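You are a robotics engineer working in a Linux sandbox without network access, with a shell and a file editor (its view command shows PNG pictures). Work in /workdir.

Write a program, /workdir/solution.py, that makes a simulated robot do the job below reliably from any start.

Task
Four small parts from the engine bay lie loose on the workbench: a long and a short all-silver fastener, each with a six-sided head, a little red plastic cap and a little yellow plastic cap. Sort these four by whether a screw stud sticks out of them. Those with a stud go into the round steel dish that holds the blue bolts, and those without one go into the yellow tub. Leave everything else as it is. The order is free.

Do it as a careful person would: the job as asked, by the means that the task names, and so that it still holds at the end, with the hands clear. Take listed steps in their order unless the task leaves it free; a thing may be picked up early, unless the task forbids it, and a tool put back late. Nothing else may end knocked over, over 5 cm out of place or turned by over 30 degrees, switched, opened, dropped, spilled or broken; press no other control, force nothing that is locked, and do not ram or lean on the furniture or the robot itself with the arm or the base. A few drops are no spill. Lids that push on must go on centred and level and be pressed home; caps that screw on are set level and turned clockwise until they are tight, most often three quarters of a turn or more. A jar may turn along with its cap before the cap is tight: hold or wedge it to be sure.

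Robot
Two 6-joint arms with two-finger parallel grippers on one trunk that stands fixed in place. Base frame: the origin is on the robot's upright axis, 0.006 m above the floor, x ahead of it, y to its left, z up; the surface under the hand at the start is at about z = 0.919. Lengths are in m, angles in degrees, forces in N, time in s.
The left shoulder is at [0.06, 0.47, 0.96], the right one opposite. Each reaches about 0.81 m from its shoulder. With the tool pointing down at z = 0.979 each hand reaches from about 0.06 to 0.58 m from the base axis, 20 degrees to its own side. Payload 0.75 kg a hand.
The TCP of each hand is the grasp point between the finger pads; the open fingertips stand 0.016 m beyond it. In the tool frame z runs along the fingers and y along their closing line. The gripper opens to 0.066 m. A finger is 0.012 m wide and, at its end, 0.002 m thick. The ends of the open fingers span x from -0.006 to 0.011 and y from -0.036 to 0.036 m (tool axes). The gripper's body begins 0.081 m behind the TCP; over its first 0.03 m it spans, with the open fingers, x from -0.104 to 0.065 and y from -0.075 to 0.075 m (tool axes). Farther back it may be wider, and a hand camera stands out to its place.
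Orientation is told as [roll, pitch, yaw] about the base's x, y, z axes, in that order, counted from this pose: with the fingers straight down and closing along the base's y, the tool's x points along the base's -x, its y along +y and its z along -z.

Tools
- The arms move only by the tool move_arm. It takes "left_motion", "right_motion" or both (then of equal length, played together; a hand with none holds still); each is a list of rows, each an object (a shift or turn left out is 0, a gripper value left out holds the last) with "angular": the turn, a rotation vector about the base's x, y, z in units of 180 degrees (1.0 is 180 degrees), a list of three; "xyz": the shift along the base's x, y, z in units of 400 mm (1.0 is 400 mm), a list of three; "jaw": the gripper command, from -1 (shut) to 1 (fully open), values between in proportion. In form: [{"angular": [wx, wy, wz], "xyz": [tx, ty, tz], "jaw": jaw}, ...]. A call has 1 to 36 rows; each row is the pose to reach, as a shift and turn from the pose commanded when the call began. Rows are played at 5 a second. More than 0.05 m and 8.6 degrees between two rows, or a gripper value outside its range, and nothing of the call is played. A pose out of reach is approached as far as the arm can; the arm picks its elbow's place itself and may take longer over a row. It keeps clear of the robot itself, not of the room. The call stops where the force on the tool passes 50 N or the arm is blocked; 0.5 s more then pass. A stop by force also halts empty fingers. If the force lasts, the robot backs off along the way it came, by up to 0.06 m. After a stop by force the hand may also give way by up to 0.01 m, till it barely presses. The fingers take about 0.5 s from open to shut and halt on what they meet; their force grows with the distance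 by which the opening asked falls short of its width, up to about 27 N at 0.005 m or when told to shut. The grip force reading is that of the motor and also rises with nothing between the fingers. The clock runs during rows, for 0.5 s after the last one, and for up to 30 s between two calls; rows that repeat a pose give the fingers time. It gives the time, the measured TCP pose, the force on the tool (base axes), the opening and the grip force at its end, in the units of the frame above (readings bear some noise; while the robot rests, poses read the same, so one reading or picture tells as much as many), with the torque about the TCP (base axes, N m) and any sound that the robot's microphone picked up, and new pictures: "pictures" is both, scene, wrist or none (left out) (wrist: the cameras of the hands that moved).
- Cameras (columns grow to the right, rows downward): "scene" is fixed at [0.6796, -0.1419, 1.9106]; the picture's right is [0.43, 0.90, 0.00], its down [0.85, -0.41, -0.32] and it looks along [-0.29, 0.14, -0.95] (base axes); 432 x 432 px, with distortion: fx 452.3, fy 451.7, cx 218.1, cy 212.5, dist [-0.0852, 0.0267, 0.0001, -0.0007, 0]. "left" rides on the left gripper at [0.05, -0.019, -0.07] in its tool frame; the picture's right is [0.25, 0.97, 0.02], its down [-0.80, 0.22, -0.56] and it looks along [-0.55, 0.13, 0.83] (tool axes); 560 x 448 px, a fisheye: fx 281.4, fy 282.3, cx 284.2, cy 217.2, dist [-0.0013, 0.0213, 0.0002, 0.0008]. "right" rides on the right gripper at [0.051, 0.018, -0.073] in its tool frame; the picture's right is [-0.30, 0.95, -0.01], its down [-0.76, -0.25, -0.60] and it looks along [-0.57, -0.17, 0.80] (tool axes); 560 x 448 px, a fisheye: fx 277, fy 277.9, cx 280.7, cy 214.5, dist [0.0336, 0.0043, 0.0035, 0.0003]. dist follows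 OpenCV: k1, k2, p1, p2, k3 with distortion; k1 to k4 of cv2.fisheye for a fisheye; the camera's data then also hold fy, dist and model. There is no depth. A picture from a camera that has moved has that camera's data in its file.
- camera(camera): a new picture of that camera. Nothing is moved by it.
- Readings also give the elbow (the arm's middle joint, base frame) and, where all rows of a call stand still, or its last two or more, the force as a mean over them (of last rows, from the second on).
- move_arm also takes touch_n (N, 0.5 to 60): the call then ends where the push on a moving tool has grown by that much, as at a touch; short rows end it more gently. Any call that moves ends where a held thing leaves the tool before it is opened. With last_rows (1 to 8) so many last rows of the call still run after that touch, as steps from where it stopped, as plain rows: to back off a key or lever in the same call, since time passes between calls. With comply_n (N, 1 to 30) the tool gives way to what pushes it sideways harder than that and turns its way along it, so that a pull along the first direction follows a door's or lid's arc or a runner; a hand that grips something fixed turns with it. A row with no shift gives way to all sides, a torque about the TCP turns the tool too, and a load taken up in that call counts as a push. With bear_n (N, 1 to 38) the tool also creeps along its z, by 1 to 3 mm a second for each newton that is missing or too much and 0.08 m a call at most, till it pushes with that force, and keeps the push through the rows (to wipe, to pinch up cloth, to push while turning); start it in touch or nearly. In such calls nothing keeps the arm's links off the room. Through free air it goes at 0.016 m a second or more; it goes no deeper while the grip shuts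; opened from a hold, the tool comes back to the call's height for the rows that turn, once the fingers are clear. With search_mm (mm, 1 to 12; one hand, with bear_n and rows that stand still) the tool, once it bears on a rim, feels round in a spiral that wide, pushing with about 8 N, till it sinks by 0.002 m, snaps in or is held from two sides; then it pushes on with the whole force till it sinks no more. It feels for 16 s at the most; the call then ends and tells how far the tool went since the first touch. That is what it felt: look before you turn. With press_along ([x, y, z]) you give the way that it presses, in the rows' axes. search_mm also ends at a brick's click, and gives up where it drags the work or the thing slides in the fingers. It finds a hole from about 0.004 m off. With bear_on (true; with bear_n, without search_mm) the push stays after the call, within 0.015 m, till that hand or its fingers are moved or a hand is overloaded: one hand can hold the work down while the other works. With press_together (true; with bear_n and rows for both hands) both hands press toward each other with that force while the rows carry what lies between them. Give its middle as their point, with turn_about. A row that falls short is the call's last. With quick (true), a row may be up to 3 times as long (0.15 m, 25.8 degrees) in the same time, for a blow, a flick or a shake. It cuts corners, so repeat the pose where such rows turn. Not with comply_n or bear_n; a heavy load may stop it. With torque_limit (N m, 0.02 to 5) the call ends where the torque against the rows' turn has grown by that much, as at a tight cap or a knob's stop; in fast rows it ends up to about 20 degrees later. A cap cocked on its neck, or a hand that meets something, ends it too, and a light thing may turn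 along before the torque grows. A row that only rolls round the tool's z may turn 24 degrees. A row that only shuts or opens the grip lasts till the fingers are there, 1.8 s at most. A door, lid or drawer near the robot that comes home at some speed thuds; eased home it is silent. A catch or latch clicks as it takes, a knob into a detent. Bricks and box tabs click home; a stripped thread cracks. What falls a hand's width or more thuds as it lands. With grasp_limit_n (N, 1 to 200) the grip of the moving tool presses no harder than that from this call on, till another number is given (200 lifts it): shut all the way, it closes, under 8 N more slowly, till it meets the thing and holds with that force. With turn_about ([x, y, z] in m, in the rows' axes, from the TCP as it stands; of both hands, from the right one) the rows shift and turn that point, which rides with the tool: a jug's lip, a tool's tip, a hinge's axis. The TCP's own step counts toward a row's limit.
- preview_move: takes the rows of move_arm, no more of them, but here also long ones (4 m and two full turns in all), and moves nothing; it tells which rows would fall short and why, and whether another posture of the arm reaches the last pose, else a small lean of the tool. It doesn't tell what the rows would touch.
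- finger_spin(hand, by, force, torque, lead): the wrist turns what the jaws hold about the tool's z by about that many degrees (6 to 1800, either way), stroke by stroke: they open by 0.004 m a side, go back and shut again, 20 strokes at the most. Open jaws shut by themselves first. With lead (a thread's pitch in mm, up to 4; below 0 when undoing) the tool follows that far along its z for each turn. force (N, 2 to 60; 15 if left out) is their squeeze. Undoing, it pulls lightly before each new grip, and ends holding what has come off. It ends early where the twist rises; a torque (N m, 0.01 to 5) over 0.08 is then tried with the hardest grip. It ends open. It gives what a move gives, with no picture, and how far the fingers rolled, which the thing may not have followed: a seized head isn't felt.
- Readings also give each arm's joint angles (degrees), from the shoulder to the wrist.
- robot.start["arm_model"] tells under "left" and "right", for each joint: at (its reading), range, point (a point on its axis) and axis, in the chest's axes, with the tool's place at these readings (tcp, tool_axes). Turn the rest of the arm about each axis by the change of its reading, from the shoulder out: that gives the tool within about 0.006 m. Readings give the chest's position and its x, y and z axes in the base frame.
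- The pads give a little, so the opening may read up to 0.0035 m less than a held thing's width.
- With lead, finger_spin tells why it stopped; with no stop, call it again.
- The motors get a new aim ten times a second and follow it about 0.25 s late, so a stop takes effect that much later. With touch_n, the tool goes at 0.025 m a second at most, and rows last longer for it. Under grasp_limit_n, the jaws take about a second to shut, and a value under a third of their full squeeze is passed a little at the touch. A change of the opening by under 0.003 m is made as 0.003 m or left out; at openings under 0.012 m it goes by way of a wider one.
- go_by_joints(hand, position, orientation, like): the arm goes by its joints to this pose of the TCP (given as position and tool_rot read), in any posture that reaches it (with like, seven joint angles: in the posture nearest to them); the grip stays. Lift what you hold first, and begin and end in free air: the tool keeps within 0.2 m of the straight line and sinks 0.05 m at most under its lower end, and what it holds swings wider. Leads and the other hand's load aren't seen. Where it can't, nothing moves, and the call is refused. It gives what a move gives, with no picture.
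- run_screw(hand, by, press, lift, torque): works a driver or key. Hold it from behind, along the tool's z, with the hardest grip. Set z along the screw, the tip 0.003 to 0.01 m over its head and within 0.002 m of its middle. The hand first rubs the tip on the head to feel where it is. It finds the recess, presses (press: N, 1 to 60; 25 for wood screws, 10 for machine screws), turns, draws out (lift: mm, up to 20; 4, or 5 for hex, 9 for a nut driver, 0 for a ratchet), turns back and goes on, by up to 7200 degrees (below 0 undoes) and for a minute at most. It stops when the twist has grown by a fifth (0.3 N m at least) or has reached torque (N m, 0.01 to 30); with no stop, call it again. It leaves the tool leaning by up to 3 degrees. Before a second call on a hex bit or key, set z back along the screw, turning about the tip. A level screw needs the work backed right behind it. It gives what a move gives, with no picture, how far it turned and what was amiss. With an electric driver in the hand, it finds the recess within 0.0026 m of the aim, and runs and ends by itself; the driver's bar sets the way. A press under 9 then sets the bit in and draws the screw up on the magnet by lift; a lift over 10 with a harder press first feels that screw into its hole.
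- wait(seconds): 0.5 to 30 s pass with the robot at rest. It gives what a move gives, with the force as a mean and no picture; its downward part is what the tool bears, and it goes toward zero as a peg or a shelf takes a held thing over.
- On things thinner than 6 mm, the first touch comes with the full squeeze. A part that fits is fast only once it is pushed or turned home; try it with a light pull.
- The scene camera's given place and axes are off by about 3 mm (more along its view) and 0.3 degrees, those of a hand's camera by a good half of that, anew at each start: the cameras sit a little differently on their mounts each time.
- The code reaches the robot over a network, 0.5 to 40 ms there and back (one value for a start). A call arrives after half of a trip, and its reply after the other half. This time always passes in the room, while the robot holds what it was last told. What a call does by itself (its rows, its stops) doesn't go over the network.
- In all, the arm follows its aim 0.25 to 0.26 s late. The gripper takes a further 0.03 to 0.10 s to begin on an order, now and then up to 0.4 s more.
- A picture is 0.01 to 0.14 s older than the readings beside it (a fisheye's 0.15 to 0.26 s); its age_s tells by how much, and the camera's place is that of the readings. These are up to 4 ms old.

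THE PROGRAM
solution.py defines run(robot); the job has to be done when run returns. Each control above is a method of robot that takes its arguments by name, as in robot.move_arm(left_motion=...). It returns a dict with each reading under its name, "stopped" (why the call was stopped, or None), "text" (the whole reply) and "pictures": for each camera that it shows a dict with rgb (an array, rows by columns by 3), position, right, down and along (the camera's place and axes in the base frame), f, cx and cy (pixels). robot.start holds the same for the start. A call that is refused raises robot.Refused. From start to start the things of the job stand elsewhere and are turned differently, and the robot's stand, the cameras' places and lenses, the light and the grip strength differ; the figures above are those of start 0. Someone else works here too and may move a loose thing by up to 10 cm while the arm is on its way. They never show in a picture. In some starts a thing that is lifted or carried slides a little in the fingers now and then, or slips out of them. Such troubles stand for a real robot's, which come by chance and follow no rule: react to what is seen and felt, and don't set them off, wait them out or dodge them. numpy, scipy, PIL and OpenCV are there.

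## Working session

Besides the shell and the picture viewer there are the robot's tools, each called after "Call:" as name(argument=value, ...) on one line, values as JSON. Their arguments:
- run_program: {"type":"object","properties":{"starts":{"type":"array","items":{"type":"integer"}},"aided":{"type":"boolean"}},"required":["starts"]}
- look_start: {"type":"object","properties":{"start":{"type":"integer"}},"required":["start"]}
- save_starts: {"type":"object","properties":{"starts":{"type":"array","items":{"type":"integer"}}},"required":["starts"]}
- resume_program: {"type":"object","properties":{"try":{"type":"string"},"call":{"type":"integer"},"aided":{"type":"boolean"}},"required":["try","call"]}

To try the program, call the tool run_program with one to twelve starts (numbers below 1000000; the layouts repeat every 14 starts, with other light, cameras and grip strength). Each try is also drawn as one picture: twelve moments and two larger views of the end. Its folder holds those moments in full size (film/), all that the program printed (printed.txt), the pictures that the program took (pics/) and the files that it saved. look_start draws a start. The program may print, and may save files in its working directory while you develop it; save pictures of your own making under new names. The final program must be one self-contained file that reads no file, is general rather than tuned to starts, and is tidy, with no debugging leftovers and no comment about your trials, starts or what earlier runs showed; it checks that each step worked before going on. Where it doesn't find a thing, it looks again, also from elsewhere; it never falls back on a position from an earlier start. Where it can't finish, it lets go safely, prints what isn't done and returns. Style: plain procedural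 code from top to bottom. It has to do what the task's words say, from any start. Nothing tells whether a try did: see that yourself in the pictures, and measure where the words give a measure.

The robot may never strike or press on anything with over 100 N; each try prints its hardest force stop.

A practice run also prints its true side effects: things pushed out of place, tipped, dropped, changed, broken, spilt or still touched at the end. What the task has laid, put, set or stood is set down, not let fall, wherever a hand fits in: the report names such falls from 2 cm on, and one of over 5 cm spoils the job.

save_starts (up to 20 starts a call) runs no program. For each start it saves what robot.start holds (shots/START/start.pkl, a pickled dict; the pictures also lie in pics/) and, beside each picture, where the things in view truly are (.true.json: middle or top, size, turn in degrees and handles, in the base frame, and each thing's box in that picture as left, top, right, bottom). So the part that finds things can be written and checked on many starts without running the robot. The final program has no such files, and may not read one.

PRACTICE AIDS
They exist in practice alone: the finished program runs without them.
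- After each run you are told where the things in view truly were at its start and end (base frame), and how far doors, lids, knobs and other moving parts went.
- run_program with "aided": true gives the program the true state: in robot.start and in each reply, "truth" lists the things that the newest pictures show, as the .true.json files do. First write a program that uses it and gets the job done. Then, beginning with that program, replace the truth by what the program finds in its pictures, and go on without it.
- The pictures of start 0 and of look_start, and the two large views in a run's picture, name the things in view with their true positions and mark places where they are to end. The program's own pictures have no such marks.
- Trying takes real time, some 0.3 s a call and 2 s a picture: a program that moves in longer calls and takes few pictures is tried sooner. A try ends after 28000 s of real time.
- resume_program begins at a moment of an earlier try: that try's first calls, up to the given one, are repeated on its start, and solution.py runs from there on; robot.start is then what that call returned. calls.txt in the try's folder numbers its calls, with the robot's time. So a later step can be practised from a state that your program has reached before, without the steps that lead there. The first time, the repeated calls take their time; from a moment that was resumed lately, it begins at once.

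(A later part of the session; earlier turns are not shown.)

View /tmp/v.png

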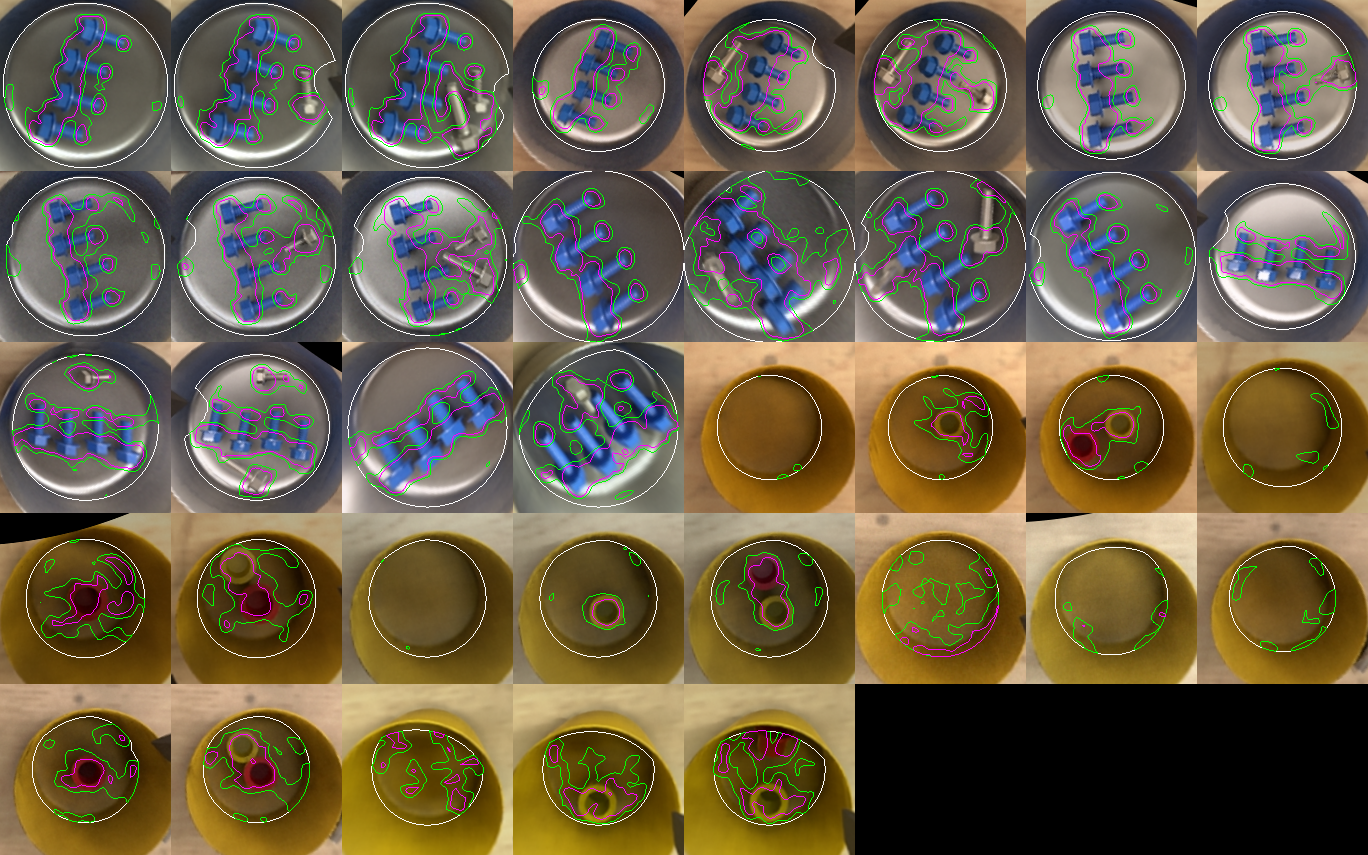

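```bash
cd /workdir && wc -l src/*.py dev/*.py && cat dev/build.sh && cat src/a_head.py src/b_pictures.py src/c_locate.py
```

```text
    38 src/a_head.py
   102 src/b_pictures.py
   135 src/c_locate.py
    98 src/d_shapes.py
   188 src/e_things.py
   154 src/f_plan.py
   162 src/g_motion.py
   145 src/h_job.py
    34 dev/base.py
    49 dev/bolt.py
    10 dev/ed.py
    34 dev/geo.py
    19 dev/kin.py
     9 dev/mont.py
     7 dev/show.py
  1022 dev/sol.py
    47 dev/t_bolts.py
    25 dev/t_logs.py
    57 dev/t_parts.py
    13 dev/t_start.py
    32 dev/t_ves.py
    54 dev/trace.py
    95 dev/vis.py
  2529 total
#!/bin/bash
# build.sh [extra files appended for practice]
cd /workdir; cat src/*.py > dev/sol.py; cat src/*.py "$@" > solution.py
"""Put the two silver bolts into the steel dish and the two plastic caps into the yellow tub.

The scene camera gives a map of the bench's wood grain. Every hand picture is matched to that
map, which tells where the hand truly is; parts and vessels are measured in the same frame.
A part that no single arm can bring to its vessel is set down where the other arm reaches it.
Lengths are in metres and angles in radians.
"""
import itertools

import cv2
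import numpy as np
from scipy import ndimage, optimize
from scipy.spatial.transform import Rotation

HANDS = ("left", "right")
OTHER = {"left": "right", "right": "left"}
SHOULDER = {"left": np.array([0.06, 0.47, 0.96]), "right": np.array([0.06, -0.47, 0.96])}
FINGERS_DOWN = np.diag([-1.0, 1.0, -1.0])
UP = np.array([0.0, 0.0, 1.0])
LEVEL = 1 - UP
ARM_LENGTH = 0.606  # shoulder to wrist, stretched
HAND_LENGTH = 0.2  # wrist to TCP
FULL_GAP = 0.066
TIP = np.array([0.0045, 0.0, 0.016])  # middle between the fingertips, tool axes
SLACK = 0.023  # by how much a rising hand hangs lower than a sinking one
POSE_SPREAD = np.array([0.05, 0.05, 0.05, 0.012, 0.012, 0.012])  # of a hand's turn and place

GOAL = {"cap": "tub", "bolt": "dish"}  # there are two parts of each kind
BOLT_LENGTHS = (0.020, 0.025, 0.032, 0.042)  # the short and the long one, each small and large
FLANGE_RADII = (0.0058, 0.0072, 0.0077, 0.0101)
CAP_HEIGHT = 1.2  # in radii
VESSEL = {"dish": {"radii": (0.052, 0.088), "height": 0.035, "floor": 0.005, "foot": 0.76},
          "tub": {"radii": (0.036, 0.058), "height": 0.057, "floor": 0.005, "foot": 0.84}}

MAP_STEP = 0.002
FINE_STEP = 0.0007


# ---------------------------------------------------------------- pictures

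def turn(vector):
    return Rotation.from_rotvec(vector).as_matrix()


def turn_between(start, end):
    return Rotation.from_matrix(end @ start.T).as_rotvec()


def flat_distance(a, b):
    return np.linalg.norm(np.asarray(a)[..., :2] - np.asarray(b)[..., :2], axis=-1)


def blur(image, sigma):
    return cv2.GaussianBlur(image.astype(np.float32), (0, 0), sigma)


def disc(radius):
    return cv2.getStructuringElement(cv2.MORPH_ELLIPSE, (2 * radius + 1, 2 * radius + 1))


def grow(mask, radius):
    return cv2.dilate(mask.astype(np.uint8), disc(radius)) > 0


def shrink(mask, radius):
    return ~grow(~mask, radius)


def peak(scores):
    return np.unravel_index(scores.argmax(), scores.shape)


def sharpest(contrast, lengths, widths):
    """The lengths near the given ones with the most contrast, taken over ever smaller widths."""
    for width in widths:
        simplex = np.vstack([lengths, lengths + 0.002 * np.eye(len(lengths))])
        lengths = optimize.minimize(lambda x, w: -contrast(x, w), lengths, (width,), "Nelder-Mead",
                                    options={"initial_simplex": simplex}).x
    return lengths


def as_view(picture):
    axes = np.array([picture["right"], picture["down"], picture["along"]]).T
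    return dict(picture, axes=Rotation.from_matrix(axes).as_matrix(),
                position=np.array(picture["position"]), rgb=picture["rgb"].astype(np.float32),
                free=np.ones(picture["rgb"].shape[:2], bool))


def project(view, points):
    x, y, z = np.moveaxis((points - view["position"]) @ view["axes"], -1, 0)
    k = view["dist"]
    if view["model"] == "fisheye":
        radius = np.hypot(x, y) + 1e-12
        angle = np.arctan2(radius, z)
        gain = angle * np.polyval([k[3], k[2], k[1], k[0], 1], angle ** 2) / radius
        u, v = x * gain, y * gain
    else:
        x, y = x / z, y / z
        square = x * x + y * y
        gain = np.polyval([k[4], k[1], k[0], 1], square)
        u = x * gain + 2 * k[2] * x * y + k[3] * (square + 2 * x * x)
        v = y * gain + 2 * k[3] * x * y + k[2] * (square + 2 * y * y)
    return np.stack([view["f"] * u + view["cx"], view["fy"] * v + view["cy"]], -1)


def project_down(view, points, z):
    """Where on the level z the points appear to lie."""
    rays = points - view["position"]
    return view["position"] + rays * (z - view["position"][2]) / rays[..., 2:]


def sample(view, image, points):
    """The image's values where a 2-D array of points appears in the view; 0 outside of it."""
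    pixels = project(view, points).astype(np.float32)
    return cv2.remap(image.astype(np.float32, copy=False), pixels, None, cv2.INTER_LINEAR)


def level_grid(centre, half, step, z):
    nx, ny = np.round(np.broadcast_to(half, 2) / step).astype(int)
    x, y = np.mgrid[-nx:nx + 1, -ny:ny + 1] * step
    return np.dstack([x + centre[0], y + centre[1], np.full(x.shape, z)])


def tones(rgb):
    """Lightness, redness and yellowness as logarithms, counted from those of the wood."""
    red, green, blue = np.moveaxis(np.log(rgb + 4), -1, 0)
    values = np.stack([(red + green + blue) / 3, red - green, green - blue])
    bright = values[0] >= np.percentile(values[0], 85) - 0.5
    return values - np.median(values[:, bright], axis=1)[:, None, None]


def colours(view):
    """Masks of the picture by colour."""
    light, redness, yellowness = tones(blur(view["rgb"], 0.8))
    return {"wood": (light > -0.8) & (abs(redness) < 0.14) & (abs(yellowness) < 0.24),
            "red": (redness > 0.3) & (yellowness < 0.5 * redness),
            "yellow": (yellowness > 0.3) & (redness < 0.25),
            "steel": redness + yellowness + 0.3 * np.minimum(light, 0) < -0.25,
            "blue": redness + yellowness < -0.55}

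# ---------------------------------------------------------------- the hand's true place

def wood_texture(view):
    wood = np.pad(shrink(colours(view)["wood"], 2)[3:-3, 3:-3], 3)
    light = tones(blur(view["rgb"], 1.0 if view["model"] == "fisheye" else 0.1))[0]
    return np.dstack([light, wood]).astype(np.float32)


def flat_grain(view, texture, grid):
    """The wood's grain at even contrast as it lies on the grid, and where it is seen."""
    light, wood = np.moveaxis(sample(view, texture, grid), -1, 0)
    steep = flat_distance(grid, view["position"]) < 2.6 * (view["position"][2] - grid[..., 2])
    seen = (wood > 0.99) & steep
    fine, wide = (blur(light * seen, sigma) / (blur(seen, sigma) + 1e-6) for sigma in (0.8, 3))
    grain = (fine - wide) * seen
    contrast = np.sqrt(blur(grain ** 2, 5) / (blur(seen, 5) + 1e-3))
    usual = np.median(contrast[seen]) if seen.any() else 1
    return grain / (contrast + usual + 1e-6), seen


def map_bench(scene, z):
    grid = level_grid((0.5, 0), (0.7, 1.0), MAP_STEP, z)
    grain, seen = flat_grain(scene, wood_texture(scene), grid)
    return {"z": z, "grid": grid, "grain": grain, "seen": seen}


def map_around(bench, place, cells):
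    i, j = np.round((place - bench["grid"][0, 0])[:2] / MAP_STEP).astype(int)
    window = np.s_[max(i - cells, 0):i + cells, max(j - cells, 0):j + cells]
    return bench["grid"][window], bench["grain"][window], bench["seen"][window]


def grain_shift(points, eye):
    """By how many map cells points of the bench shift for a turn and shift of the camera."""
    x, y, z = (points - eye).T
    a, b, one = x / z, y / z, np.ones(len(points))
    rows = [[-a * b * z, z + a * x, -y, one, 0 * one, -a],
            [-z - b * y, a * b * z, x, 0 * one, one, -b]]
    return np.moveaxis(np.array(rows), -1, 0) / MAP_STEP


def nudged(view, change):
    return dict(view, axes=turn(change[:3]) @ view["axes"], position=view["position"] + change[3:])


def align_patches(bench, view, texture, reach):
    """The view at the pose on which most patches of grain agree."""
    grid, mapped, known = map_around(bench, view["position"], 170)
    grain, seen = flat_grain(view, texture, grid)
    half, rim = 12, 12 + reach
    usable = cv2.blur((seen & known).astype(np.float32), (2 * half, 2 * half)) > 0.5
    cells = np.argwhere(usable[rim:-rim:10, rim:-rim:10]) * 10 + rim
    if len(cells) < 6:
        return view
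    fits = np.array([cv2.matchTemplate(mapped[i - rim:i + rim, j - rim:j + rim],
                                       grain[i - half:i + half, j - half:j + half], cv2.TM_CCORR)
                     for i, j in cells])
    shifts = np.array([peak(fit) for fit in fits]) - reach
    effect = grain_shift(grid[tuple(cells.T)], view["position"])
    triples = np.random.default_rng(0).integers(0, len(cells), (3000, 3))
    a = effect[triples].reshape(-1, 6, 6)
    changes = np.linalg.solve(a.swapaxes(1, 2) @ a + np.diag(POSE_SPREAD ** -2),
                              a.swapaxes(1, 2) @ shifts[triples].reshape(-1, 6, 1))[..., 0]
    expected = np.round(np.einsum("nij,hj->ihn", effect, changes)).astype(int)
    i, j = np.clip(expected + reach + 1, 0, 2 * reach + 2)
    fits = np.pad(ndimage.maximum_filter(fits, (1, 2, 3)), ((0, 0), (1, 1), (1, 1)))
    return nudged(view, changes[fits[np.arange(len(cells)), i, j].sum(1).argmax()])


def align_pixels(bench, view, texture):
    """The view at the nearby pose where its grain fits the map best, and their correlation."""
    cells = int(np.clip(2.4 * (view["position"][2] - bench["z"]) / MAP_STEP, 40, 150))
    grid, mapped, known = map_around(bench, view["position"], cells)
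    for _ in range(25):
        grain, seen = flat_grain(view, texture, grid)
        use = shrink(seen & known, 1)
        if use.sum() < 1500:
            return view, 0.0
        error = (grain - mapped)[use]
        power = blur(grain ** 2, 6) * blur(mapped ** 2 * seen, 6)
        likeness = (blur(grain * mapped, 6) / np.sqrt(power + 1e-6))[use]
        weight = np.clip(likeness, 0.05, 1) ** 2 / (1 + (error / 0.6) ** 2)
        slope = np.dstack(np.gradient((grain + mapped) / 2))[use]
        effect = np.einsum("ni,nij->jn", slope, grain_shift(grid[use], view["position"]))
        change = np.linalg.solve(effect * weight @ effect.T + np.diag(POSE_SPREAD ** -2),
                                 effect * weight @ error)
        view = nudged(view, change)
        if abs(change / POSE_SPREAD).max() < 0.003:
            break
    return view, np.corrcoef(grain[use], mapped[use])[0, 1]


def align(bench, view):
    texture = wood_texture(view)
    for reach in (24, 10):
        view = align_patches(bench, view, texture, reach)
    return align_pixels(bench, view, texture)


def find_bench_height(scene, views):
    """The height at which the grain that the hands see fits that of the scene picture."""
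    lowest = min(view["position"][2] for view in views)
    best = [(0.0, 0.0)] * len(views)
    for z in lowest - np.arange(0.17, 0.45, 0.03):
        bench = map_bench(scene, z)
        for index, view in enumerate(views):
            aligned, quality = align(bench, view)
            eye = scene["position"][2]
            stretch = (eye - view["position"][2]) / (eye - aligned["position"][2])
            best[index] = max(best[index], (quality, eye - (eye - z) * stretch))
    heights = [z for quality, z in best if quality > 0.45]
    return float(np.mean(heights)) if heights else None


def find_front_edge(scene, z):
    """The bench's front edge, x = offset + slope * y: the last long step from dark to light."""
    grid = level_grid((0.34, 0), (0.22, 0.3), MAP_STEP, z)
    light = tones(scene["rgb"])[0]
    lines = []
    for slope in np.arange(-0.3, 0.3, 0.005):
        strip = sample(scene, light, grid + slope * grid[..., 1:2] * [1, 0, 0])
        step = np.clip(strip[2:] - strip[:-2], -0.12, 0.12).mean(1)
        rise = (strip[2:] - strip[:-2]).mean(1)
        lines += zip(step, rise, grid[1:-1, 0, 0], itertools.repeat(slope))
    lines = np.array(lines)
    lines = lines[lines[:, 0] > 0.7 * lines[:, 0].max()]
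    lines = lines[lines[:, 2] > lines[:, 2].max() - 0.01]
    return lines[lines[:, 1].argmax(), 2:]


def inside_edge(bench, points):
    offset, slope = bench["edge"]
    return points[..., 0] - offset - slope * points[..., 1]
```

```bash
cd /workdir && cat src/d_shapes.py src/e_things.py
```

```text
# ---------------------------------------------------------------- shapes

def circle(count):
    angle = np.linspace(0, 2 * np.pi, count, endpoint=False)
    return np.stack([np.cos(angle), np.sin(angle), 0 * angle], -1)


def finger_sections(gap):
    """Outlines of both fingers at steps from their ends upward, in tool axes."""
    depth = np.arange(0, 0.095, 0.004)[:, None]
    x = TIP[0] + 0.005 * np.array([-1, 0, 1, 1, 0, -1]) + depth * [-0.19, 0, 0.38, 0.2, 0, -0.3]
    y = gap / 2 + np.minimum(0.002 + 0.49 * depth, 0.04) * [0, 0, 0, 1, 1, 1]
    return np.array([np.dstack([x, side * y, TIP[2] - depth + 0 * x]) for side in (1, -1)])


def hand_points(gap):
    """Points of the fingers and of the undersides of camera, rail and mount, in tool axes."""
    pieces = (finger_sections(gap), level_grid((0.05, 0), (0.015, 0.035), 0.0075, -0.06),
              level_grid((0, 0), (0.05, 0.075), 0.0125, -0.081),
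              level_grid((-0.08, 0), (0.025, 0.035), 0.0125, -0.081))
    return np.vstack([piece.reshape(-1, 3) for piece in pieces])


def bolt_body(length, yaw, slim=1.0):
    """End rings of the shank, flange and head, about the spot of the bench under the flange.

    The yaw points from the head to the tip. With slim under 1 only the upper sides are kept.
    """
    radius = np.interp(length, BOLT_LENGTHS, FLANGE_RADII)
    shank = length - radius
    along, side, top = (turn(yaw * UP) @ turn([0, np.arctan(0.56 * radius / shank), 0])).T
    ring = slim * circle(16) @ [side, top, along] + (1 - slim) * UP
    pieces = (((0, shank), 0.43), ((-0.13 * radius, 0), 1.0), ((-radius, 0), 0.77))
    return np.array([[radius * UP + end * along + width * radius * ring for end in ends]
                     for ends, width in pieces])


def part_points(bench, part):
    """Points on the outline of a part, and the point at which to grip it."""
    foot = np.r_[part["centre"], bench["z"]]
    if part["kind"] == "bolt":
        body = bolt_body(part["length"], part["yaw"])
        return foot + body.reshape(-1, 3), foot + body[1:].reshape(-1, 3).mean(0)
    radius = part["radius"]
    body = np.vstack([0.85 * circle(24), circle(24) + CAP_HEIGHT * UP])
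    return foot + radius * body, foot + radius * 0.9 * CAP_HEIGHT * UP


def vessel_points(bench, vessel):
    rim = vessel["radius"] * circle(40)
    body = np.vstack([vessel["foot"] * rim, rim + vessel["height"] * UP])
    return body + np.r_[vessel["centre"], bench["z"]]


def hull_mask(shape, groups):
    """A mask with the convex hull of each group of pixels (column, row) filled."""
    mask = np.zeros(shape[:2], np.uint8)
    for pixels in groups:
        hull = cv2.convexHull(np.round(pixels.reshape(-1, 2) * 16).astype(np.int32))
        cv2.fillConvexPoly(mask, hull, 1, shift=4)
    return mask > 0


def free_sight(view, arm):
    """Where a hand's picture lies within the lens and is not hidden by the fingers or their load."""
    def pixels(points):
        return project(view, points @ arm["axes"].T + arm["position"])

    rows, columns = np.indices(view["rgb"].shape[:2])
    free = np.hypot(columns - view["cx"], rows - view["cy"]) < 1.02 * view["f"]
    slices = [finger[i:i + 2] for finger in pixels(finger_sections(arm["gap"]))
              for i in range(len(finger))]
    dark = tones(blur(view["rgb"], 1.0))[0] < -0.3
    free &= ~(grow(hull_mask(free.shape, slices), 12) & grow(dark, 2))
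    if arm["grasp"]:
        free &= ~grow(hull_mask(free.shape, [pixels(arm["grasp"]["load"])]), 16)
    return free


def finger_offset(view, arm):
    """How clearly the fingertips show, and where (tool axes) from the place they should have."""
    step = np.linspace(0.1, 1, 10)[:, None]
    edges = TIP + np.vstack([[-0.005, 0, 0] + step * [-0.0038, 0, -0.02],
                             [0.005, 0, 0] + step * [0.0025, 0, -0.0067],
                             [-0.0033, 0, 0] + step * [0.006, 0, 0]])
    edges = np.array([edges + [0, side * (arm["gap"] / 2 + 0.0005), 0] for side in (1, -1)])
    outward = np.repeat([[-1, 0, 0.19], [1, 0, 0.38], [0, 0, 1]], len(step), axis=0)
    light = blur(np.minimum(np.exp(tones(view["rgb"])[0]), 0.8), 0.8)

    def contrast(offset, width):
        outer, inner = (sample(view, light, (edges + offset + way) @ arm["axes"].T + arm["position"])
                        for way in (width * outward, -width * outward))
        return np.mean(outer - inner)

    offset = sharpest(contrast, np.zeros(3), (0.004, 0.0015, 0.0006))
    return contrast(offset, 0.0006) * (np.linalg.norm(offset) < 0.009), offset


# ---------------------------------------------------------------- vessels and parts in pictures

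def ring_mean(image, inner, outer):
    """For each map cell the image's mean over a ring around it."""
    radius = np.linalg.norm(level_grid((0, 0), outer + MAP_STEP, MAP_STEP, 0), axis=2)
    ring = np.clip(np.minimum(radius - inner, outer - radius) / MAP_STEP + 0.5, 0, 1)
    return cv2.filter2D(image.astype(np.float32), -1, ring / ring.sum())


def spot_vessel(bench, view, name):
    """The vessel as one picture shows it: a yellow disc, or a steel one with blue in it."""
    shape = VESSEL[name]
    grid = level_grid((0.5, 0), (0.36, 0.76), MAP_STEP, bench["z"] + shape["height"])
    masks = colours(view)
    body = sample(view, masks["yellow" if name == "tub" else "steel"], grid)
    blue = sample(view, masks["blue"], grid)
    around = body * (inside_edge(bench, grid) > 0.005)
    found, best = None, 0.55
    for radius in np.arange(*shape["radii"], MAP_STEP):
        score = ring_mean(body, radius - 0.007, radius) - ring_mean(around, radius, radius + 0.007)
        score *= inside_edge(bench, grid) > 0.3 * radius
        if name == "tub":
            score *= ring_mean(body, 0, radius) > 0.6
        else:
            score *= abs(ring_mean(blue, 0, 0.65 * radius) - 0.33) < 0.32
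        if score.max() > best:
            best = score.max()
            found = dict(shape, name=name, centre=grid[peak(score)][:2], radius=radius)
    return found


def rim_contrast(view, centres, radius, width):
    """How clearly the picture changes across level circles; hidden pieces count as middling."""
    inner, outer = (np.reshape(centres, (-1, 1, 3)) + size * circle(90)
                    for size in (radius - width, radius + width))
    ratio = (sample(view, view["rgb"], outer) + 10) / (sample(view, view["rgb"], inner) + 10)
    step = np.linalg.norm(np.log(ratio), axis=2)
    seen = sample(view, view["free"], outer) * sample(view, view["free"], inner) > 0.99
    return np.where(seen, step / (step + 0.5), 0.15).mean(1)


def measure_vessel(bench, views, vessel):
    """The place, radius and height of the rim that fits all the pictures."""
    def contrast(rim, width):
        centre = [rim[0], rim[1], bench["z"] + rim[3]]
        odd = rim[3] / VESSEL[vessel["name"]]["height"] - 1
        return sum(rim_contrast(view, centre, rim[2], width)[0] for view in views) - odd ** 2 / 4

    rims = [np.r_[vessel["centre"], vessel["radius"], vessel["height"] * factor]
            for factor in np.arange(0.7, 1.35, 0.04)]
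    rim = sharpest(contrast, max(rims, key=lambda rim: contrast(rim, 0.003)), (0.003, 0.001))
    return {"centre": rim[:2], "radius": rim[2], "height": rim[3]}


def track_vessel(bench, view, vessel):
    """Where the picture shows the vessel's rim, in a hand's length from its last place, or None."""
    centre = np.r_[vessel["centre"], bench["z"] + vessel["height"]]
    for half, step in ((0.12, 0.005), (0.005, 0.0005)):
        centres = level_grid(centre, half, step, centre[2]).reshape(-1, 3)
        contrast = rim_contrast(view, centres, vessel["radius"], 0.0015 + step / 2)
        centre = centres[contrast.argmax()]
    return centre[:2], contrast.max()


def vessel_content(bench, view, vessel):
    """Masks on a fine grid about the vessel's middle: seen, holding something, and blue.

    Floor and wall are smooth or edged one way only, while a part has edges in all directions.
    """
    grid = level_grid(vessel["centre"], 0.07, FINE_STEP, bench["z"] + 0.014)
    rgb = np.log(blur(sample(view, view["rgb"], grid), 1.0) + 15)
    down, across = np.gradient(rgb, axis=(0, 1))
    edges = ((down + 1j * across) ** 2).sum(2)
    edges /= abs(edges) + 0.05 ** 2
    one_way = np.hypot(blur(edges.real, 5), blur(edges.imag, 5))
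    corners = blur(abs(edges), 5) - one_way
    over_rim = project_down(view, grid, bench["z"] + vessel["height"])
    seen = shrink((sample(view, view["free"], grid) > 0.99)
                  & (flat_distance(over_rim, vessel["centre"]) < vessel["radius"]), 6)
    seen &= flat_distance(grid, vessel["centre"]) < (vessel["foot"] + 0.03) * vessel["radius"]
    blue = sample(view, colours(view)["blue"], grid) > 0.5
    return seen, corners, blue, abs(edges)


def blobs(mask, least_area, most_area):
    """Masks of the connected patches of a fine grid with an area between the limits."""
    _, labels, stats, _ = cv2.connectedComponentsWithStats(mask.astype(np.uint8))
    areas = stats[1:, cv2.CC_STAT_AREA] * FINE_STEP ** 2
    return (labels == i + 1 for i in np.flatnonzero((areas > least_area) & (areas < most_area)))


def open_view(bench, view):
    """Where a hand's picture is free and shows no vessel."""
    outlines = [project(view, vessel_points(bench, vessel)) for vessel in bench["vessels"].values()
                if flat_distance(vessel["centre"], view["position"]) < 0.4]
    return view["free"] & ~grow(hull_mask(view["free"].shape, outlines), 3)


def find_caps(bench, view, clear):
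    """Compact red and yellow things of a cap's size that a hand's picture shows whole."""
    eye = view["position"]
    grid = level_grid(eye, 0.24, FINE_STEP, bench["z"] + 0.011)
    hidden = grow(sample(view, clear, grid) < 0.5, 2)
    masks = colours(view)
    caps = []
    for colour in ("red", "yellow"):
        coloured = sample(view, masks[colour] & clear, grid) > 0.5
        for blob in blobs(ndimage.binary_fill_holes(coloured), 0.00017, 0.0013):
            points = grid[blob]
            centre = points.mean(0)
            slant = flat_distance(centre, eye) / (eye - centre)[2]
            narrow, long = 2 * np.sqrt(np.linalg.eigvalsh(np.cov(points[:, :2].T)))
            filled = len(points) * FINE_STEP ** 2 / (np.pi * narrow * long)
            whole = (blob & hidden).sum() < 0.03 * len(points)
            if whole and filled > 0.9 and 0.007 < narrow < 0.018 and long < 1.7 * narrow:
                caps.append({"kind": "cap", "centre": centre[:2], "yaw": 0.0,
                             "radius": max(narrow - 0.0008, long - 0.002 - 0.004 * slant),
                             "score": filled - 0.05 * slant})
    return caps


def bolt_outline(body, sight):
    """The body as it appears, seen along the line of sight, on a fine grid 5 mm over the bench."""
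    cells = (body[..., :2] - (body[..., 2:] - 0.005) * sight[:2] / sight[2]) / FINE_STEP + 55
    return blur(hull_mask((111, 111), cells[..., ::-1]), 1.0)


def best_of(parts):
    return max(parts, key=lambda part: part["score"], default=None)


def fit_bolt(grey, detail, centre, sight):
    """The bolt, with its size and pose, that covers a patch's greyness and fine detail best."""
    def placed(length, yaw):
        score = 0
        for cue, slim, share in ((grey, 0.75, 0.6), (detail, 1.0, 0.4)):
            outline = bolt_outline(bolt_body(length, yaw, slim), sight)
            overlap = cv2.matchTemplate(cue, outline, cv2.TM_CCORR)
            score = score + share * overlap / (np.linalg.norm(cue) * np.linalg.norm(outline) + 10)
        shift = (np.array(peak(score)) - len(score) // 2) * FINE_STEP
        return {"kind": "bolt", "centre": centre[:2] + shift, "yaw": yaw, "length": length,
                "score": score.max()}

    bolt = best_of(placed(length, yaw) for length in (0.023, 0.036)
                   for yaw in np.radians(np.arange(0, 360, 12)))
    bolt = best_of(placed(length, bolt["yaw"]) for length in np.arange(0.02, 0.043, 0.002))
    return best_of(placed(bolt["length"], bolt["yaw"] + step) for step in np.linspace(-0.1, 0.1, 5))


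def above_usual(image, ground, span):
    """The image less its local median over the ground; span is the range that its values take."""
    image = image - np.median(image[ground])
    levels = np.clip(image * ground / span * 255 + 128, 0, 255).astype(np.uint8)
    return image - (cv2.medianBlur(levels, 61) / 255 - 0.5) * span


def find_bolts(bench, view, clear):
    """Bolts in a hand's picture: bare steel is greyer than the wood and has sharper edges."""
    eye = view["position"]
    grid = level_grid(eye, 0.25, FINE_STEP, bench["z"] + 0.005)
    rgb = sample(view, view["rgb"], grid)
    masks = colours(view)
    coloured = sample(view, masks["red"] | masks["yellow"] | masks["blue"], grid) > 0.5
    hidden = sample(view, clear, grid) < 0.5
    plain = ~grow(hidden | coloured, 2)
    ground = plain & (inside_edge(bench, grid) > 0)
    if ground.sum() < 5000:
        return []
    light = tones(rgb)[0]
    plain &= ~grow(shrink(above_usual(light, ground, 3.0) < -0.55, 3), 5)
    tint = above_usual(tones(blur(rgb, 0.8))[1:].sum(0), ground, 1.0)
    grey = np.clip((-tint - 0.01) / 0.1, 0, 1) * (ground & plain)
    detail = abs(blur(light, 0.6) - blur(light, 1.3))
    detail = blur(np.clip(detail / (np.median(detail[ground]) + 0.001) / 4 - 0.4, 0, 1), 1) * plain
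    steel = grow(shrink(grow((grey > 0.45) & (blur(detail, 3) > 0.1), 2), 4), 2)
    hidden = grow(hidden | shrink(coloured, 1), 4)
    bolts = []
    for blob in blobs(steel, 0.00004, 0.0009):
        i, j = np.round(np.argwhere(blob).mean(0)).astype(int)
        if (blob & hidden).any() or min(i, j) < 75 or max(i, j) >= len(grid) - 75:
            continue
        window = np.s_[i - 75:i + 76, j - 75:j + 76]
        near = grow(blob[window], 18)
        cues = [(cue[window] * near).astype(np.float32) for cue in (grey, detail)]
        bolts.append(fit_bolt(*cues, grid[i, j], grid[i, j] - eye))
    return bolts
```

```bash
cd /workdir && cat src/f_plan.py src/g_motion.py
```

```text
# ---------------------------------------------------------------- planning

def wrist_of(hand, position, axes):
    """The wrist as seen from the shoulder, and the direction in which the arm stands."""
    wrist = position - HAND_LENGTH * axes[..., 2] - SHOULDER[hand]
    return wrist, np.arctan2(wrist[..., 1], wrist[..., 0])


def reachable(hand, position, axes):
    """Whether the arm gets there with reach to spare and its wrist neither straight nor wrung."""
    wrist, heading = wrist_of(hand, position, axes)
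    stretch = np.linalg.norm(wrist, axis=-1) / ARM_LENGTH
    slope = np.arcsin(wrist[..., 2] / stretch / ARM_LENGTH) - np.arccos(np.minimum(stretch, 1))
    outward = np.stack([np.cos(heading), np.sin(heading), 0 * heading], -1)
    bend = np.arccos(np.cos(slope) * (outward * axes[..., 2]).sum(-1)
                     + np.sin(slope) * axes[..., 2, 2])
    twist = np.arccos(np.clip((np.cross(UP, outward) * axes[..., 1]).sum(-1), -1, 1))
    return (stretch > 0.35) & (stretch < 0.965) & (bend > 0.45) & (bend < 2.05) & (twist < 1.9)


def way_up(axes):
    """The shift per unit of height along which the hand comes to a part and leaves with it."""
    return UP - 0.45 * axes[..., 2] * LEVEL


def hand_turns(hand, position, yaw, rolls):
    """Orientations that the arm can hold at a place and above it, with their costs, best first."""
    angles = np.radians(list(itertools.product(range(0, 360, 15), range(-48, 49, 6), rolls)))
    turns = Rotation.from_euler("ZYX", angles + [yaw, 0, 0]).as_matrix() @ FINGERS_DOWN
    heading = wrist_of(hand, position, turns)[1]
    costs = (0.3 * (1 - np.cos(angles[:, 0] + yaw - heading))
             + (angles[:, 1] / 0.8) ** 2 + (angles[:, 2] / 0.3) ** 2)
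    fine = reachable(hand, position, turns) & reachable(hand, position + 0.08 * way_up(turns), turns)
    return [(costs[i], turns[i]) for i in np.argsort(costs) if fine[i]]


def clutter_heights(bench, scene):
    """Heights for the tools on the bench, which are longer than parts and stains; wide is high."""
    masks = colours(scene)
    thing = sample(scene, masks["steel"] | ~masks["wood"], bench["grid"]) > 0.5
    thing &= inside_edge(bench, bench["grid"]) > 0.012
    for vessel in bench["vessels"].values():
        cells = (project_down(scene, vessel_points(bench, vessel), bench["z"])
                 - bench["grid"][0, 0])[:, 1::-1] / MAP_STEP
        thing &= ~grow(hull_mask(thing.shape, [cells]), 4)
    _, labels, stats, _ = cv2.connectedComponentsWithStats(thing.astype(np.uint8))
    thing &= np.hypot(*stats[:, 2:4].T)[labels] * MAP_STEP > 0.06
    return 0.024 * thing + 0.03 * grow(shrink(ndimage.binary_fill_holes(thing), 12), 13)


def cells_of(bench, points):
    cells = np.round((points[..., :2] - bench["grid"][0, 0, :2]) / MAP_STEP).astype(int)
    return cells[..., 0], cells[..., 1]


def relief(bench, skip=None):
    """The z of the top of whatever stands on each map cell, but for the part to skip."""
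    heights = bench["clutter"].astype(np.float32)
    if skip:
        heights[flat_distance(bench["grid"], skip["centre"]) < 0.03] = 0
    for vessel in bench["vessels"].values():
        share = flat_distance(bench["grid"], vessel["centre"]) / vessel["radius"]
        wall = np.interp(share, [vessel["foot"], 0.98], [vessel["floor"], vessel["height"]])
        heights[share < 1.02] = wall[share < 1.02]
        content = vessel["content"] + np.r_[vessel["centre"], 0]
        np.maximum.at(heights, cells_of(bench, content), content[:, 2])
    for part in bench["parts"]:
        if part is not skip:
            points = part_points(bench, part)[0]
            under = hull_mask(heights.shape, [np.transpose(cells_of(bench, points)[::-1])])
            heights[under] = np.maximum(heights[under], points[:, 2].max() - bench["z"])
    return heights + np.float32(bench["z"])


def with_margins(tops):
    """The relief with a tight and with a comfortable margin around everything."""
    return np.array([cv2.dilate(tops, disc(cells)) for cells in (1, 4)])


def grasp_pose(bench, part, axes):
    """Where the TCP goes for this orientation, how wide the part is there and how deep it sits."""
    points, middle = part_points(bench, part)
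    across = (points - middle) @ axes
    across = across[abs(across[:, 0]) < 0.009, 1]
    width = np.ptp(across)
    pad = TIP[0] - 0.003 * axes[2, 0]
    position = middle + axes @ [-pad, across.min() + width / 2, 0]
    lowest = position[2] + (finger_sections(width + 0.016) @ axes[2]).min()
    wanted = bench["z"] + (0.0005 if part["kind"] == "bolt" else 0.005)
    position += axes[:, 2] * (wanted - lowest) / axes[2, 2]
    return position, width, TIP[2] - (middle - position) @ axes[:, 2]


def plan_grasp(bench, part, hand):
    """The best way for the hand to take the part without touching anything else, or None."""
    tops = with_margins(relief(bench, part))
    best = None
    for cost, axes in hand_turns(hand, part_points(bench, part)[1], part["yaw"], range(-16, 17, 8)):
        if part["kind"] == "bolt":
            askew = np.arcsin(min(abs(turn(part["yaw"] * UP)[:, 0] @ axes[:, 1]), 1))
            cost += (askew / 0.55) ** 2
        if best and cost > best["cost"]:
            continue
        position, width, depth = grasp_pose(bench, part, axes)
        path = position + np.outer([0, 0.02, 0.04], way_up(axes))
        points = path[:, None] + hand_points(width + 0.016) @ axes.T
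        tight, loose = (max((top[cells_of(bench, points)] - points[..., 2]).max(), 0) for top in tops)
        cost += max(0.004 - depth, 0) / 0.002 + tight / 0.001 + loose / 0.015
        if tight < 0.008 and not (best and cost > best["cost"]):
            best = {"cost": cost, "position": position, "axes": axes, "width": width,
                    "load": (part_points(bench, part)[0] - position) @ axes}
    return best


def plan_release(bench, grasp, hand, spots):
    """The pose that brings the load nearest to one of the spots, with room around it, or None."""
    tops = with_margins(relief(bench))
    middle = (grasp["load"].min(0) + grasp["load"].max(0)) / 2
    load = grasp["load"] - middle
    resting = -(load @ grasp["axes"][2]).min()
    solid = np.vstack([load, load / 2, hand_points(grasp["width"] + 0.006) - middle])
    best = None
    nearest = spots[flat_distance(spots, SHOULDER[hand]).argmin()]
    for cost, axes in hand_turns(hand, nearest, 0, [0]):
        if best and cost > best["cost"]:
            break
        here = spots[reachable(hand, spots - axes @ middle + 0.07 * UP, axes)]
        if not len(here):
            continue
        points = here[:, None] + solid @ axes.T + resting * UP
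        cells = cells_of(bench, points)
        tight, loose = ((top[cells] - points[..., 2]).max(1) for top in tops)
        costs = cost + tight / 0.004 + loose / 0.012
        i = costs.argmin()
        if tight[i] < 0.03 and not (best and costs[i] > best["cost"]):
            best = {"cost": costs[i], "axes": axes, "spot": here[i], "drop": tight[i],
                    "position": here[i] + (resting + tight[i] + 0.002) * UP - axes @ middle}
    return best


def floor_spots(bench, vessel):
    spots = level_grid(vessel["centre"], vessel["radius"], 0.004, bench["z"] + vessel["floor"])
    return spots[flat_distance(spots, vessel["centre"]) < vessel["foot"] * vessel["radius"] - 0.008]


def shared_spots(bench):
    """Bare spots of the bench, away from its edge, that both arms reach most easily."""
    bare = (relief(bench) < bench["z"] + 0.001) & (inside_edge(bench, bench["grid"]) > 0)
    room = ndimage.distance_transform_edt(bare & grow(bench["seen"], 3)) * MAP_STEP
    stretch = np.max([flat_distance(bench["grid"], SHOULDER[hand]) for hand in HANDS], axis=0)
    merit = np.minimum(room, 0.06) - 0.3 * np.maximum(stretch, 0.54)
    return bench["grid"].reshape(-1, 3)[np.argsort(-merit.ravel())[:10]]


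# ---------------------------------------------------------------- moving and looking

def read_arm(arm, reply):
    hand = arm["hand"]
    tilt = Rotation.from_euler("xyz", reply[hand + "_tool_rot"], degrees=True)
    arm.update(position=np.array(reply[hand + "_position"]), axes=tilt.as_matrix() @ FINGERS_DOWN,
               gap=reply[hand + "_finger_gap"])


def new_arm(robot, hand):
    """The arm's readings, and by how much the hand is truly shifted and turned from them."""
    arm = {"hand": hand, "shift": np.zeros(3), "twist": np.zeros(3), "slack": SLACK / 3}
    read_arm(arm, robot.start)
    return arm


def waist_axes(arm):
    return turn(wrist_of(arm["hand"], arm["position"], arm["axes"])[1] * UP)


def true_pose(arm):
    waist = waist_axes(arm)
    return arm["position"] + waist @ arm["shift"], turn(waist @ arm["twist"]) @ arm["axes"]


def play(robot, arm, poses, **options):
    """Move along poses, the first of which is the present one. False if the move was cut short."""
    start, start_axes = poses[0]
    rows = [{"xyz": ((position - start) / 0.4).tolist(),
             "angular": (turn_between(start_axes, axes) / np.pi).tolist()}
            for position, axes in poses[1:]]
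    height = arm["position"][2]
    reply = robot.move_arm(**{arm["hand"] + "_motion": rows}, **options)
    read_arm(arm, reply)
    lost = poses[-1][0][2] - start[2] - (arm["position"][2] - height)
    arm["slack"] = np.clip(arm["slack"] + lost, 0, SLACK)
    return reply["stopped"] is None


def move(robot, arm, position, axes):
    """One straight move, on which the hand turns with the arm so that the wrist is not wrung."""
    start, start_axes = true_pose(arm)
    shift = position - start
    if shift[2] > 0.006 or flat_distance(position, start) > 0.02:
        shift[2] += SLACK - arm["slack"]
    first, last = (wrist_of(arm["hand"], *pose)[1] for pose in ((start, start_axes), (position, axes)))
    bent = turn_between(FINGERS_DOWN, turn(-first * UP) @ start_axes)
    bend = turn_between(FINGERS_DOWN, turn(-last * UP) @ axes) - bent
    angle = max(np.linalg.norm(bend + (last - first) * UP), np.linalg.norm(bend))
    count = int(max(np.linalg.norm(shift) / 0.025, angle / 0.085)) + 1
    poses = [(start + share * shift,
              turn((first + share * (last - first)) * UP) @ turn(bent + share * bend) @ FINGERS_DOWN)
             for share in (1 - np.cos(np.linspace(0, np.pi, count + 1))) / 2]
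    return all(play(robot, arm, poses[i:i + 23]) for i in range(0, count, 22))


def go(robot, arm, position, axes, tolerance=0.008):
    """Move to a pose in free air and correct what the soft joints leave over."""
    for _ in range(5):
        now, now_axes = true_pose(arm)
        miss = max(np.linalg.norm(position - now), np.linalg.norm(turn_between(now_axes, axes)) / 8)
        if miss < tolerance:
            return True
        move(robot, arm, position, axes)
    return np.linalg.norm(position - true_pose(arm)[0]) < 2.5 * tolerance


def lower(robot, arm, position, axes, way):
    """Come down to a pose along a line in short steps, until there or held up. Gives the miss."""
    pushed = 0
    for _ in range(20):
        now = true_pose(arm)[0]
        above = now[2] - position[2]
        if above < 0.0006 or pushed > 0.005:
            break
        step = min(0.018, above / 2 + 0.002, above)
        slack = arm["slack"]
        if not move(robot, arm, position + (above - step) * way, axes):
            break
        sunk = now[2] - true_pose(arm)[0][2]
        pushed = pushed + max(step - sunk - slack, 0) if above < 0.02 and sunk < step / 3 else 0
    return true_pose(arm)[0] - position


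def set_gap(robot, arm, gap, force=200):
    row = {"jaw": float(np.clip(2 * gap / FULL_GAP - 1, -1, 1))}
    read_arm(arm, robot.move_arm(**{arm["hand"] + "_motion": [row] * 3}, grasp_limit_n=force))


def rise(robot, arm, z, way=UP):
    """Bring the TCP up to this height, drawing it in as far as the reach demands."""
    position, axes = true_pose(arm)
    if position[2] < z - 0.008:
        position = position + (z - position[2]) * way
        wrist = wrist_of(arm["hand"], position, axes)[0]
        allowed = np.sqrt((0.975 * ARM_LENGTH) ** 2 - wrist[2] ** 2) / np.linalg.norm(wrist[:2])
        go(robot, arm, position - max(1 - allowed, 0) * wrist * LEVEL, axes)


def park(robot, arm, bench):
    """Draw the hand back to its shoulder, clear of the work, the other arm and the scene camera."""
    position = SHOULDER[arm["hand"]] * LEVEL + [0.17, 0, bench["z"] + 0.22]
    if flat_distance(position, true_pose(arm)[0]) > 0.04:
        rise(robot, arm, bench["z"] + 0.1)
        go(robot, arm, position, FINGERS_DOWN, 0.04)


def look(robot, arm, bench):
    """A picture from the hand at its true pose, from which the arm's error is learnt anew."""
    read_arm(arm, robot.wait(seconds=0.5))
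    read = as_view(robot.camera(camera=arm["hand"])["pictures"][arm["hand"]])
    read["fingers"] = finger_mask(read, arm["position"], arm["axes"], arm["gap"])
    position, axes = true_pose(arm)
    error, lever = axes @ arm["axes"].T, read["position"] - arm["position"]
    expected = dict(read, axes=error @ read["axes"], position=position + error @ lever)
    view, quality = align(bench, expected)
    twist = turn_between(read["axes"], view["axes"])
    shift = view["position"] - turn(twist) @ lever - arm["position"]
    if quality < 0.42 or np.linalg.norm(twist) > 0.2 or np.linalg.norm(shift) > 0.045:
        return expected
    arm.update(shift=waist_axes(arm).T @ shift, twist=waist_axes(arm).T @ twist)
    return view


def view_pose(bench, hand, spot, swing=0.0):
    """A pose high over the work with the fingers pointing at the spot, leaning only for reach."""
    spot = np.r_[spot[:2], bench["z"]]
    heading = wrist_of(hand, spot, FINGERS_DOWN)[1]
    for lean in np.arange(0, 0.75, 0.05):
        axes = turn(heading * UP) @ turn([0, -lean, 0]) @ turn(swing * UP) @ FINGERS_DOWN
        position = spot + 0.115 * axes[:, 2] / axes[2, 2]
        if reachable(hand, position, axes):
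            return position, axes
    return None


def nearer_hand(spot):
    return min(HANDS, key=lambda hand: flat_distance(spot, SHOULDER[hand]))


def look_at(robot, arms, bench, spot, hand=None, swing=0.0):
    """A picture of a spot from above, or None if it is out of reach."""
    arm = arms[hand or nearer_hand(spot)]
    pose = view_pose(bench, arm["hand"], spot, swing)
    if pose is None:
        return None
    park(robot, arms[OTHER[arm["hand"]]], bench)
    rise(robot, arm, bench["z"] + 0.1)
    if arm["gap"] < FULL_GAP - 0.005:
        set_gap(robot, arm, FULL_GAP)
    go(robot, arm, *pose, 0.025)
    return look(robot, arm, bench)


def look_at_scene(robot, arms, bench):
    """The mean of two scene pictures with both hands out of the way."""
    for arm in arms.values():
        park(robot, arm, bench)
    first, second = (as_view(robot.camera(camera="scene")["pictures"]["scene"]) for _ in range(2))
    return dict(first, rgb=(first["rgb"] + second["rgb"]) / 2)
```

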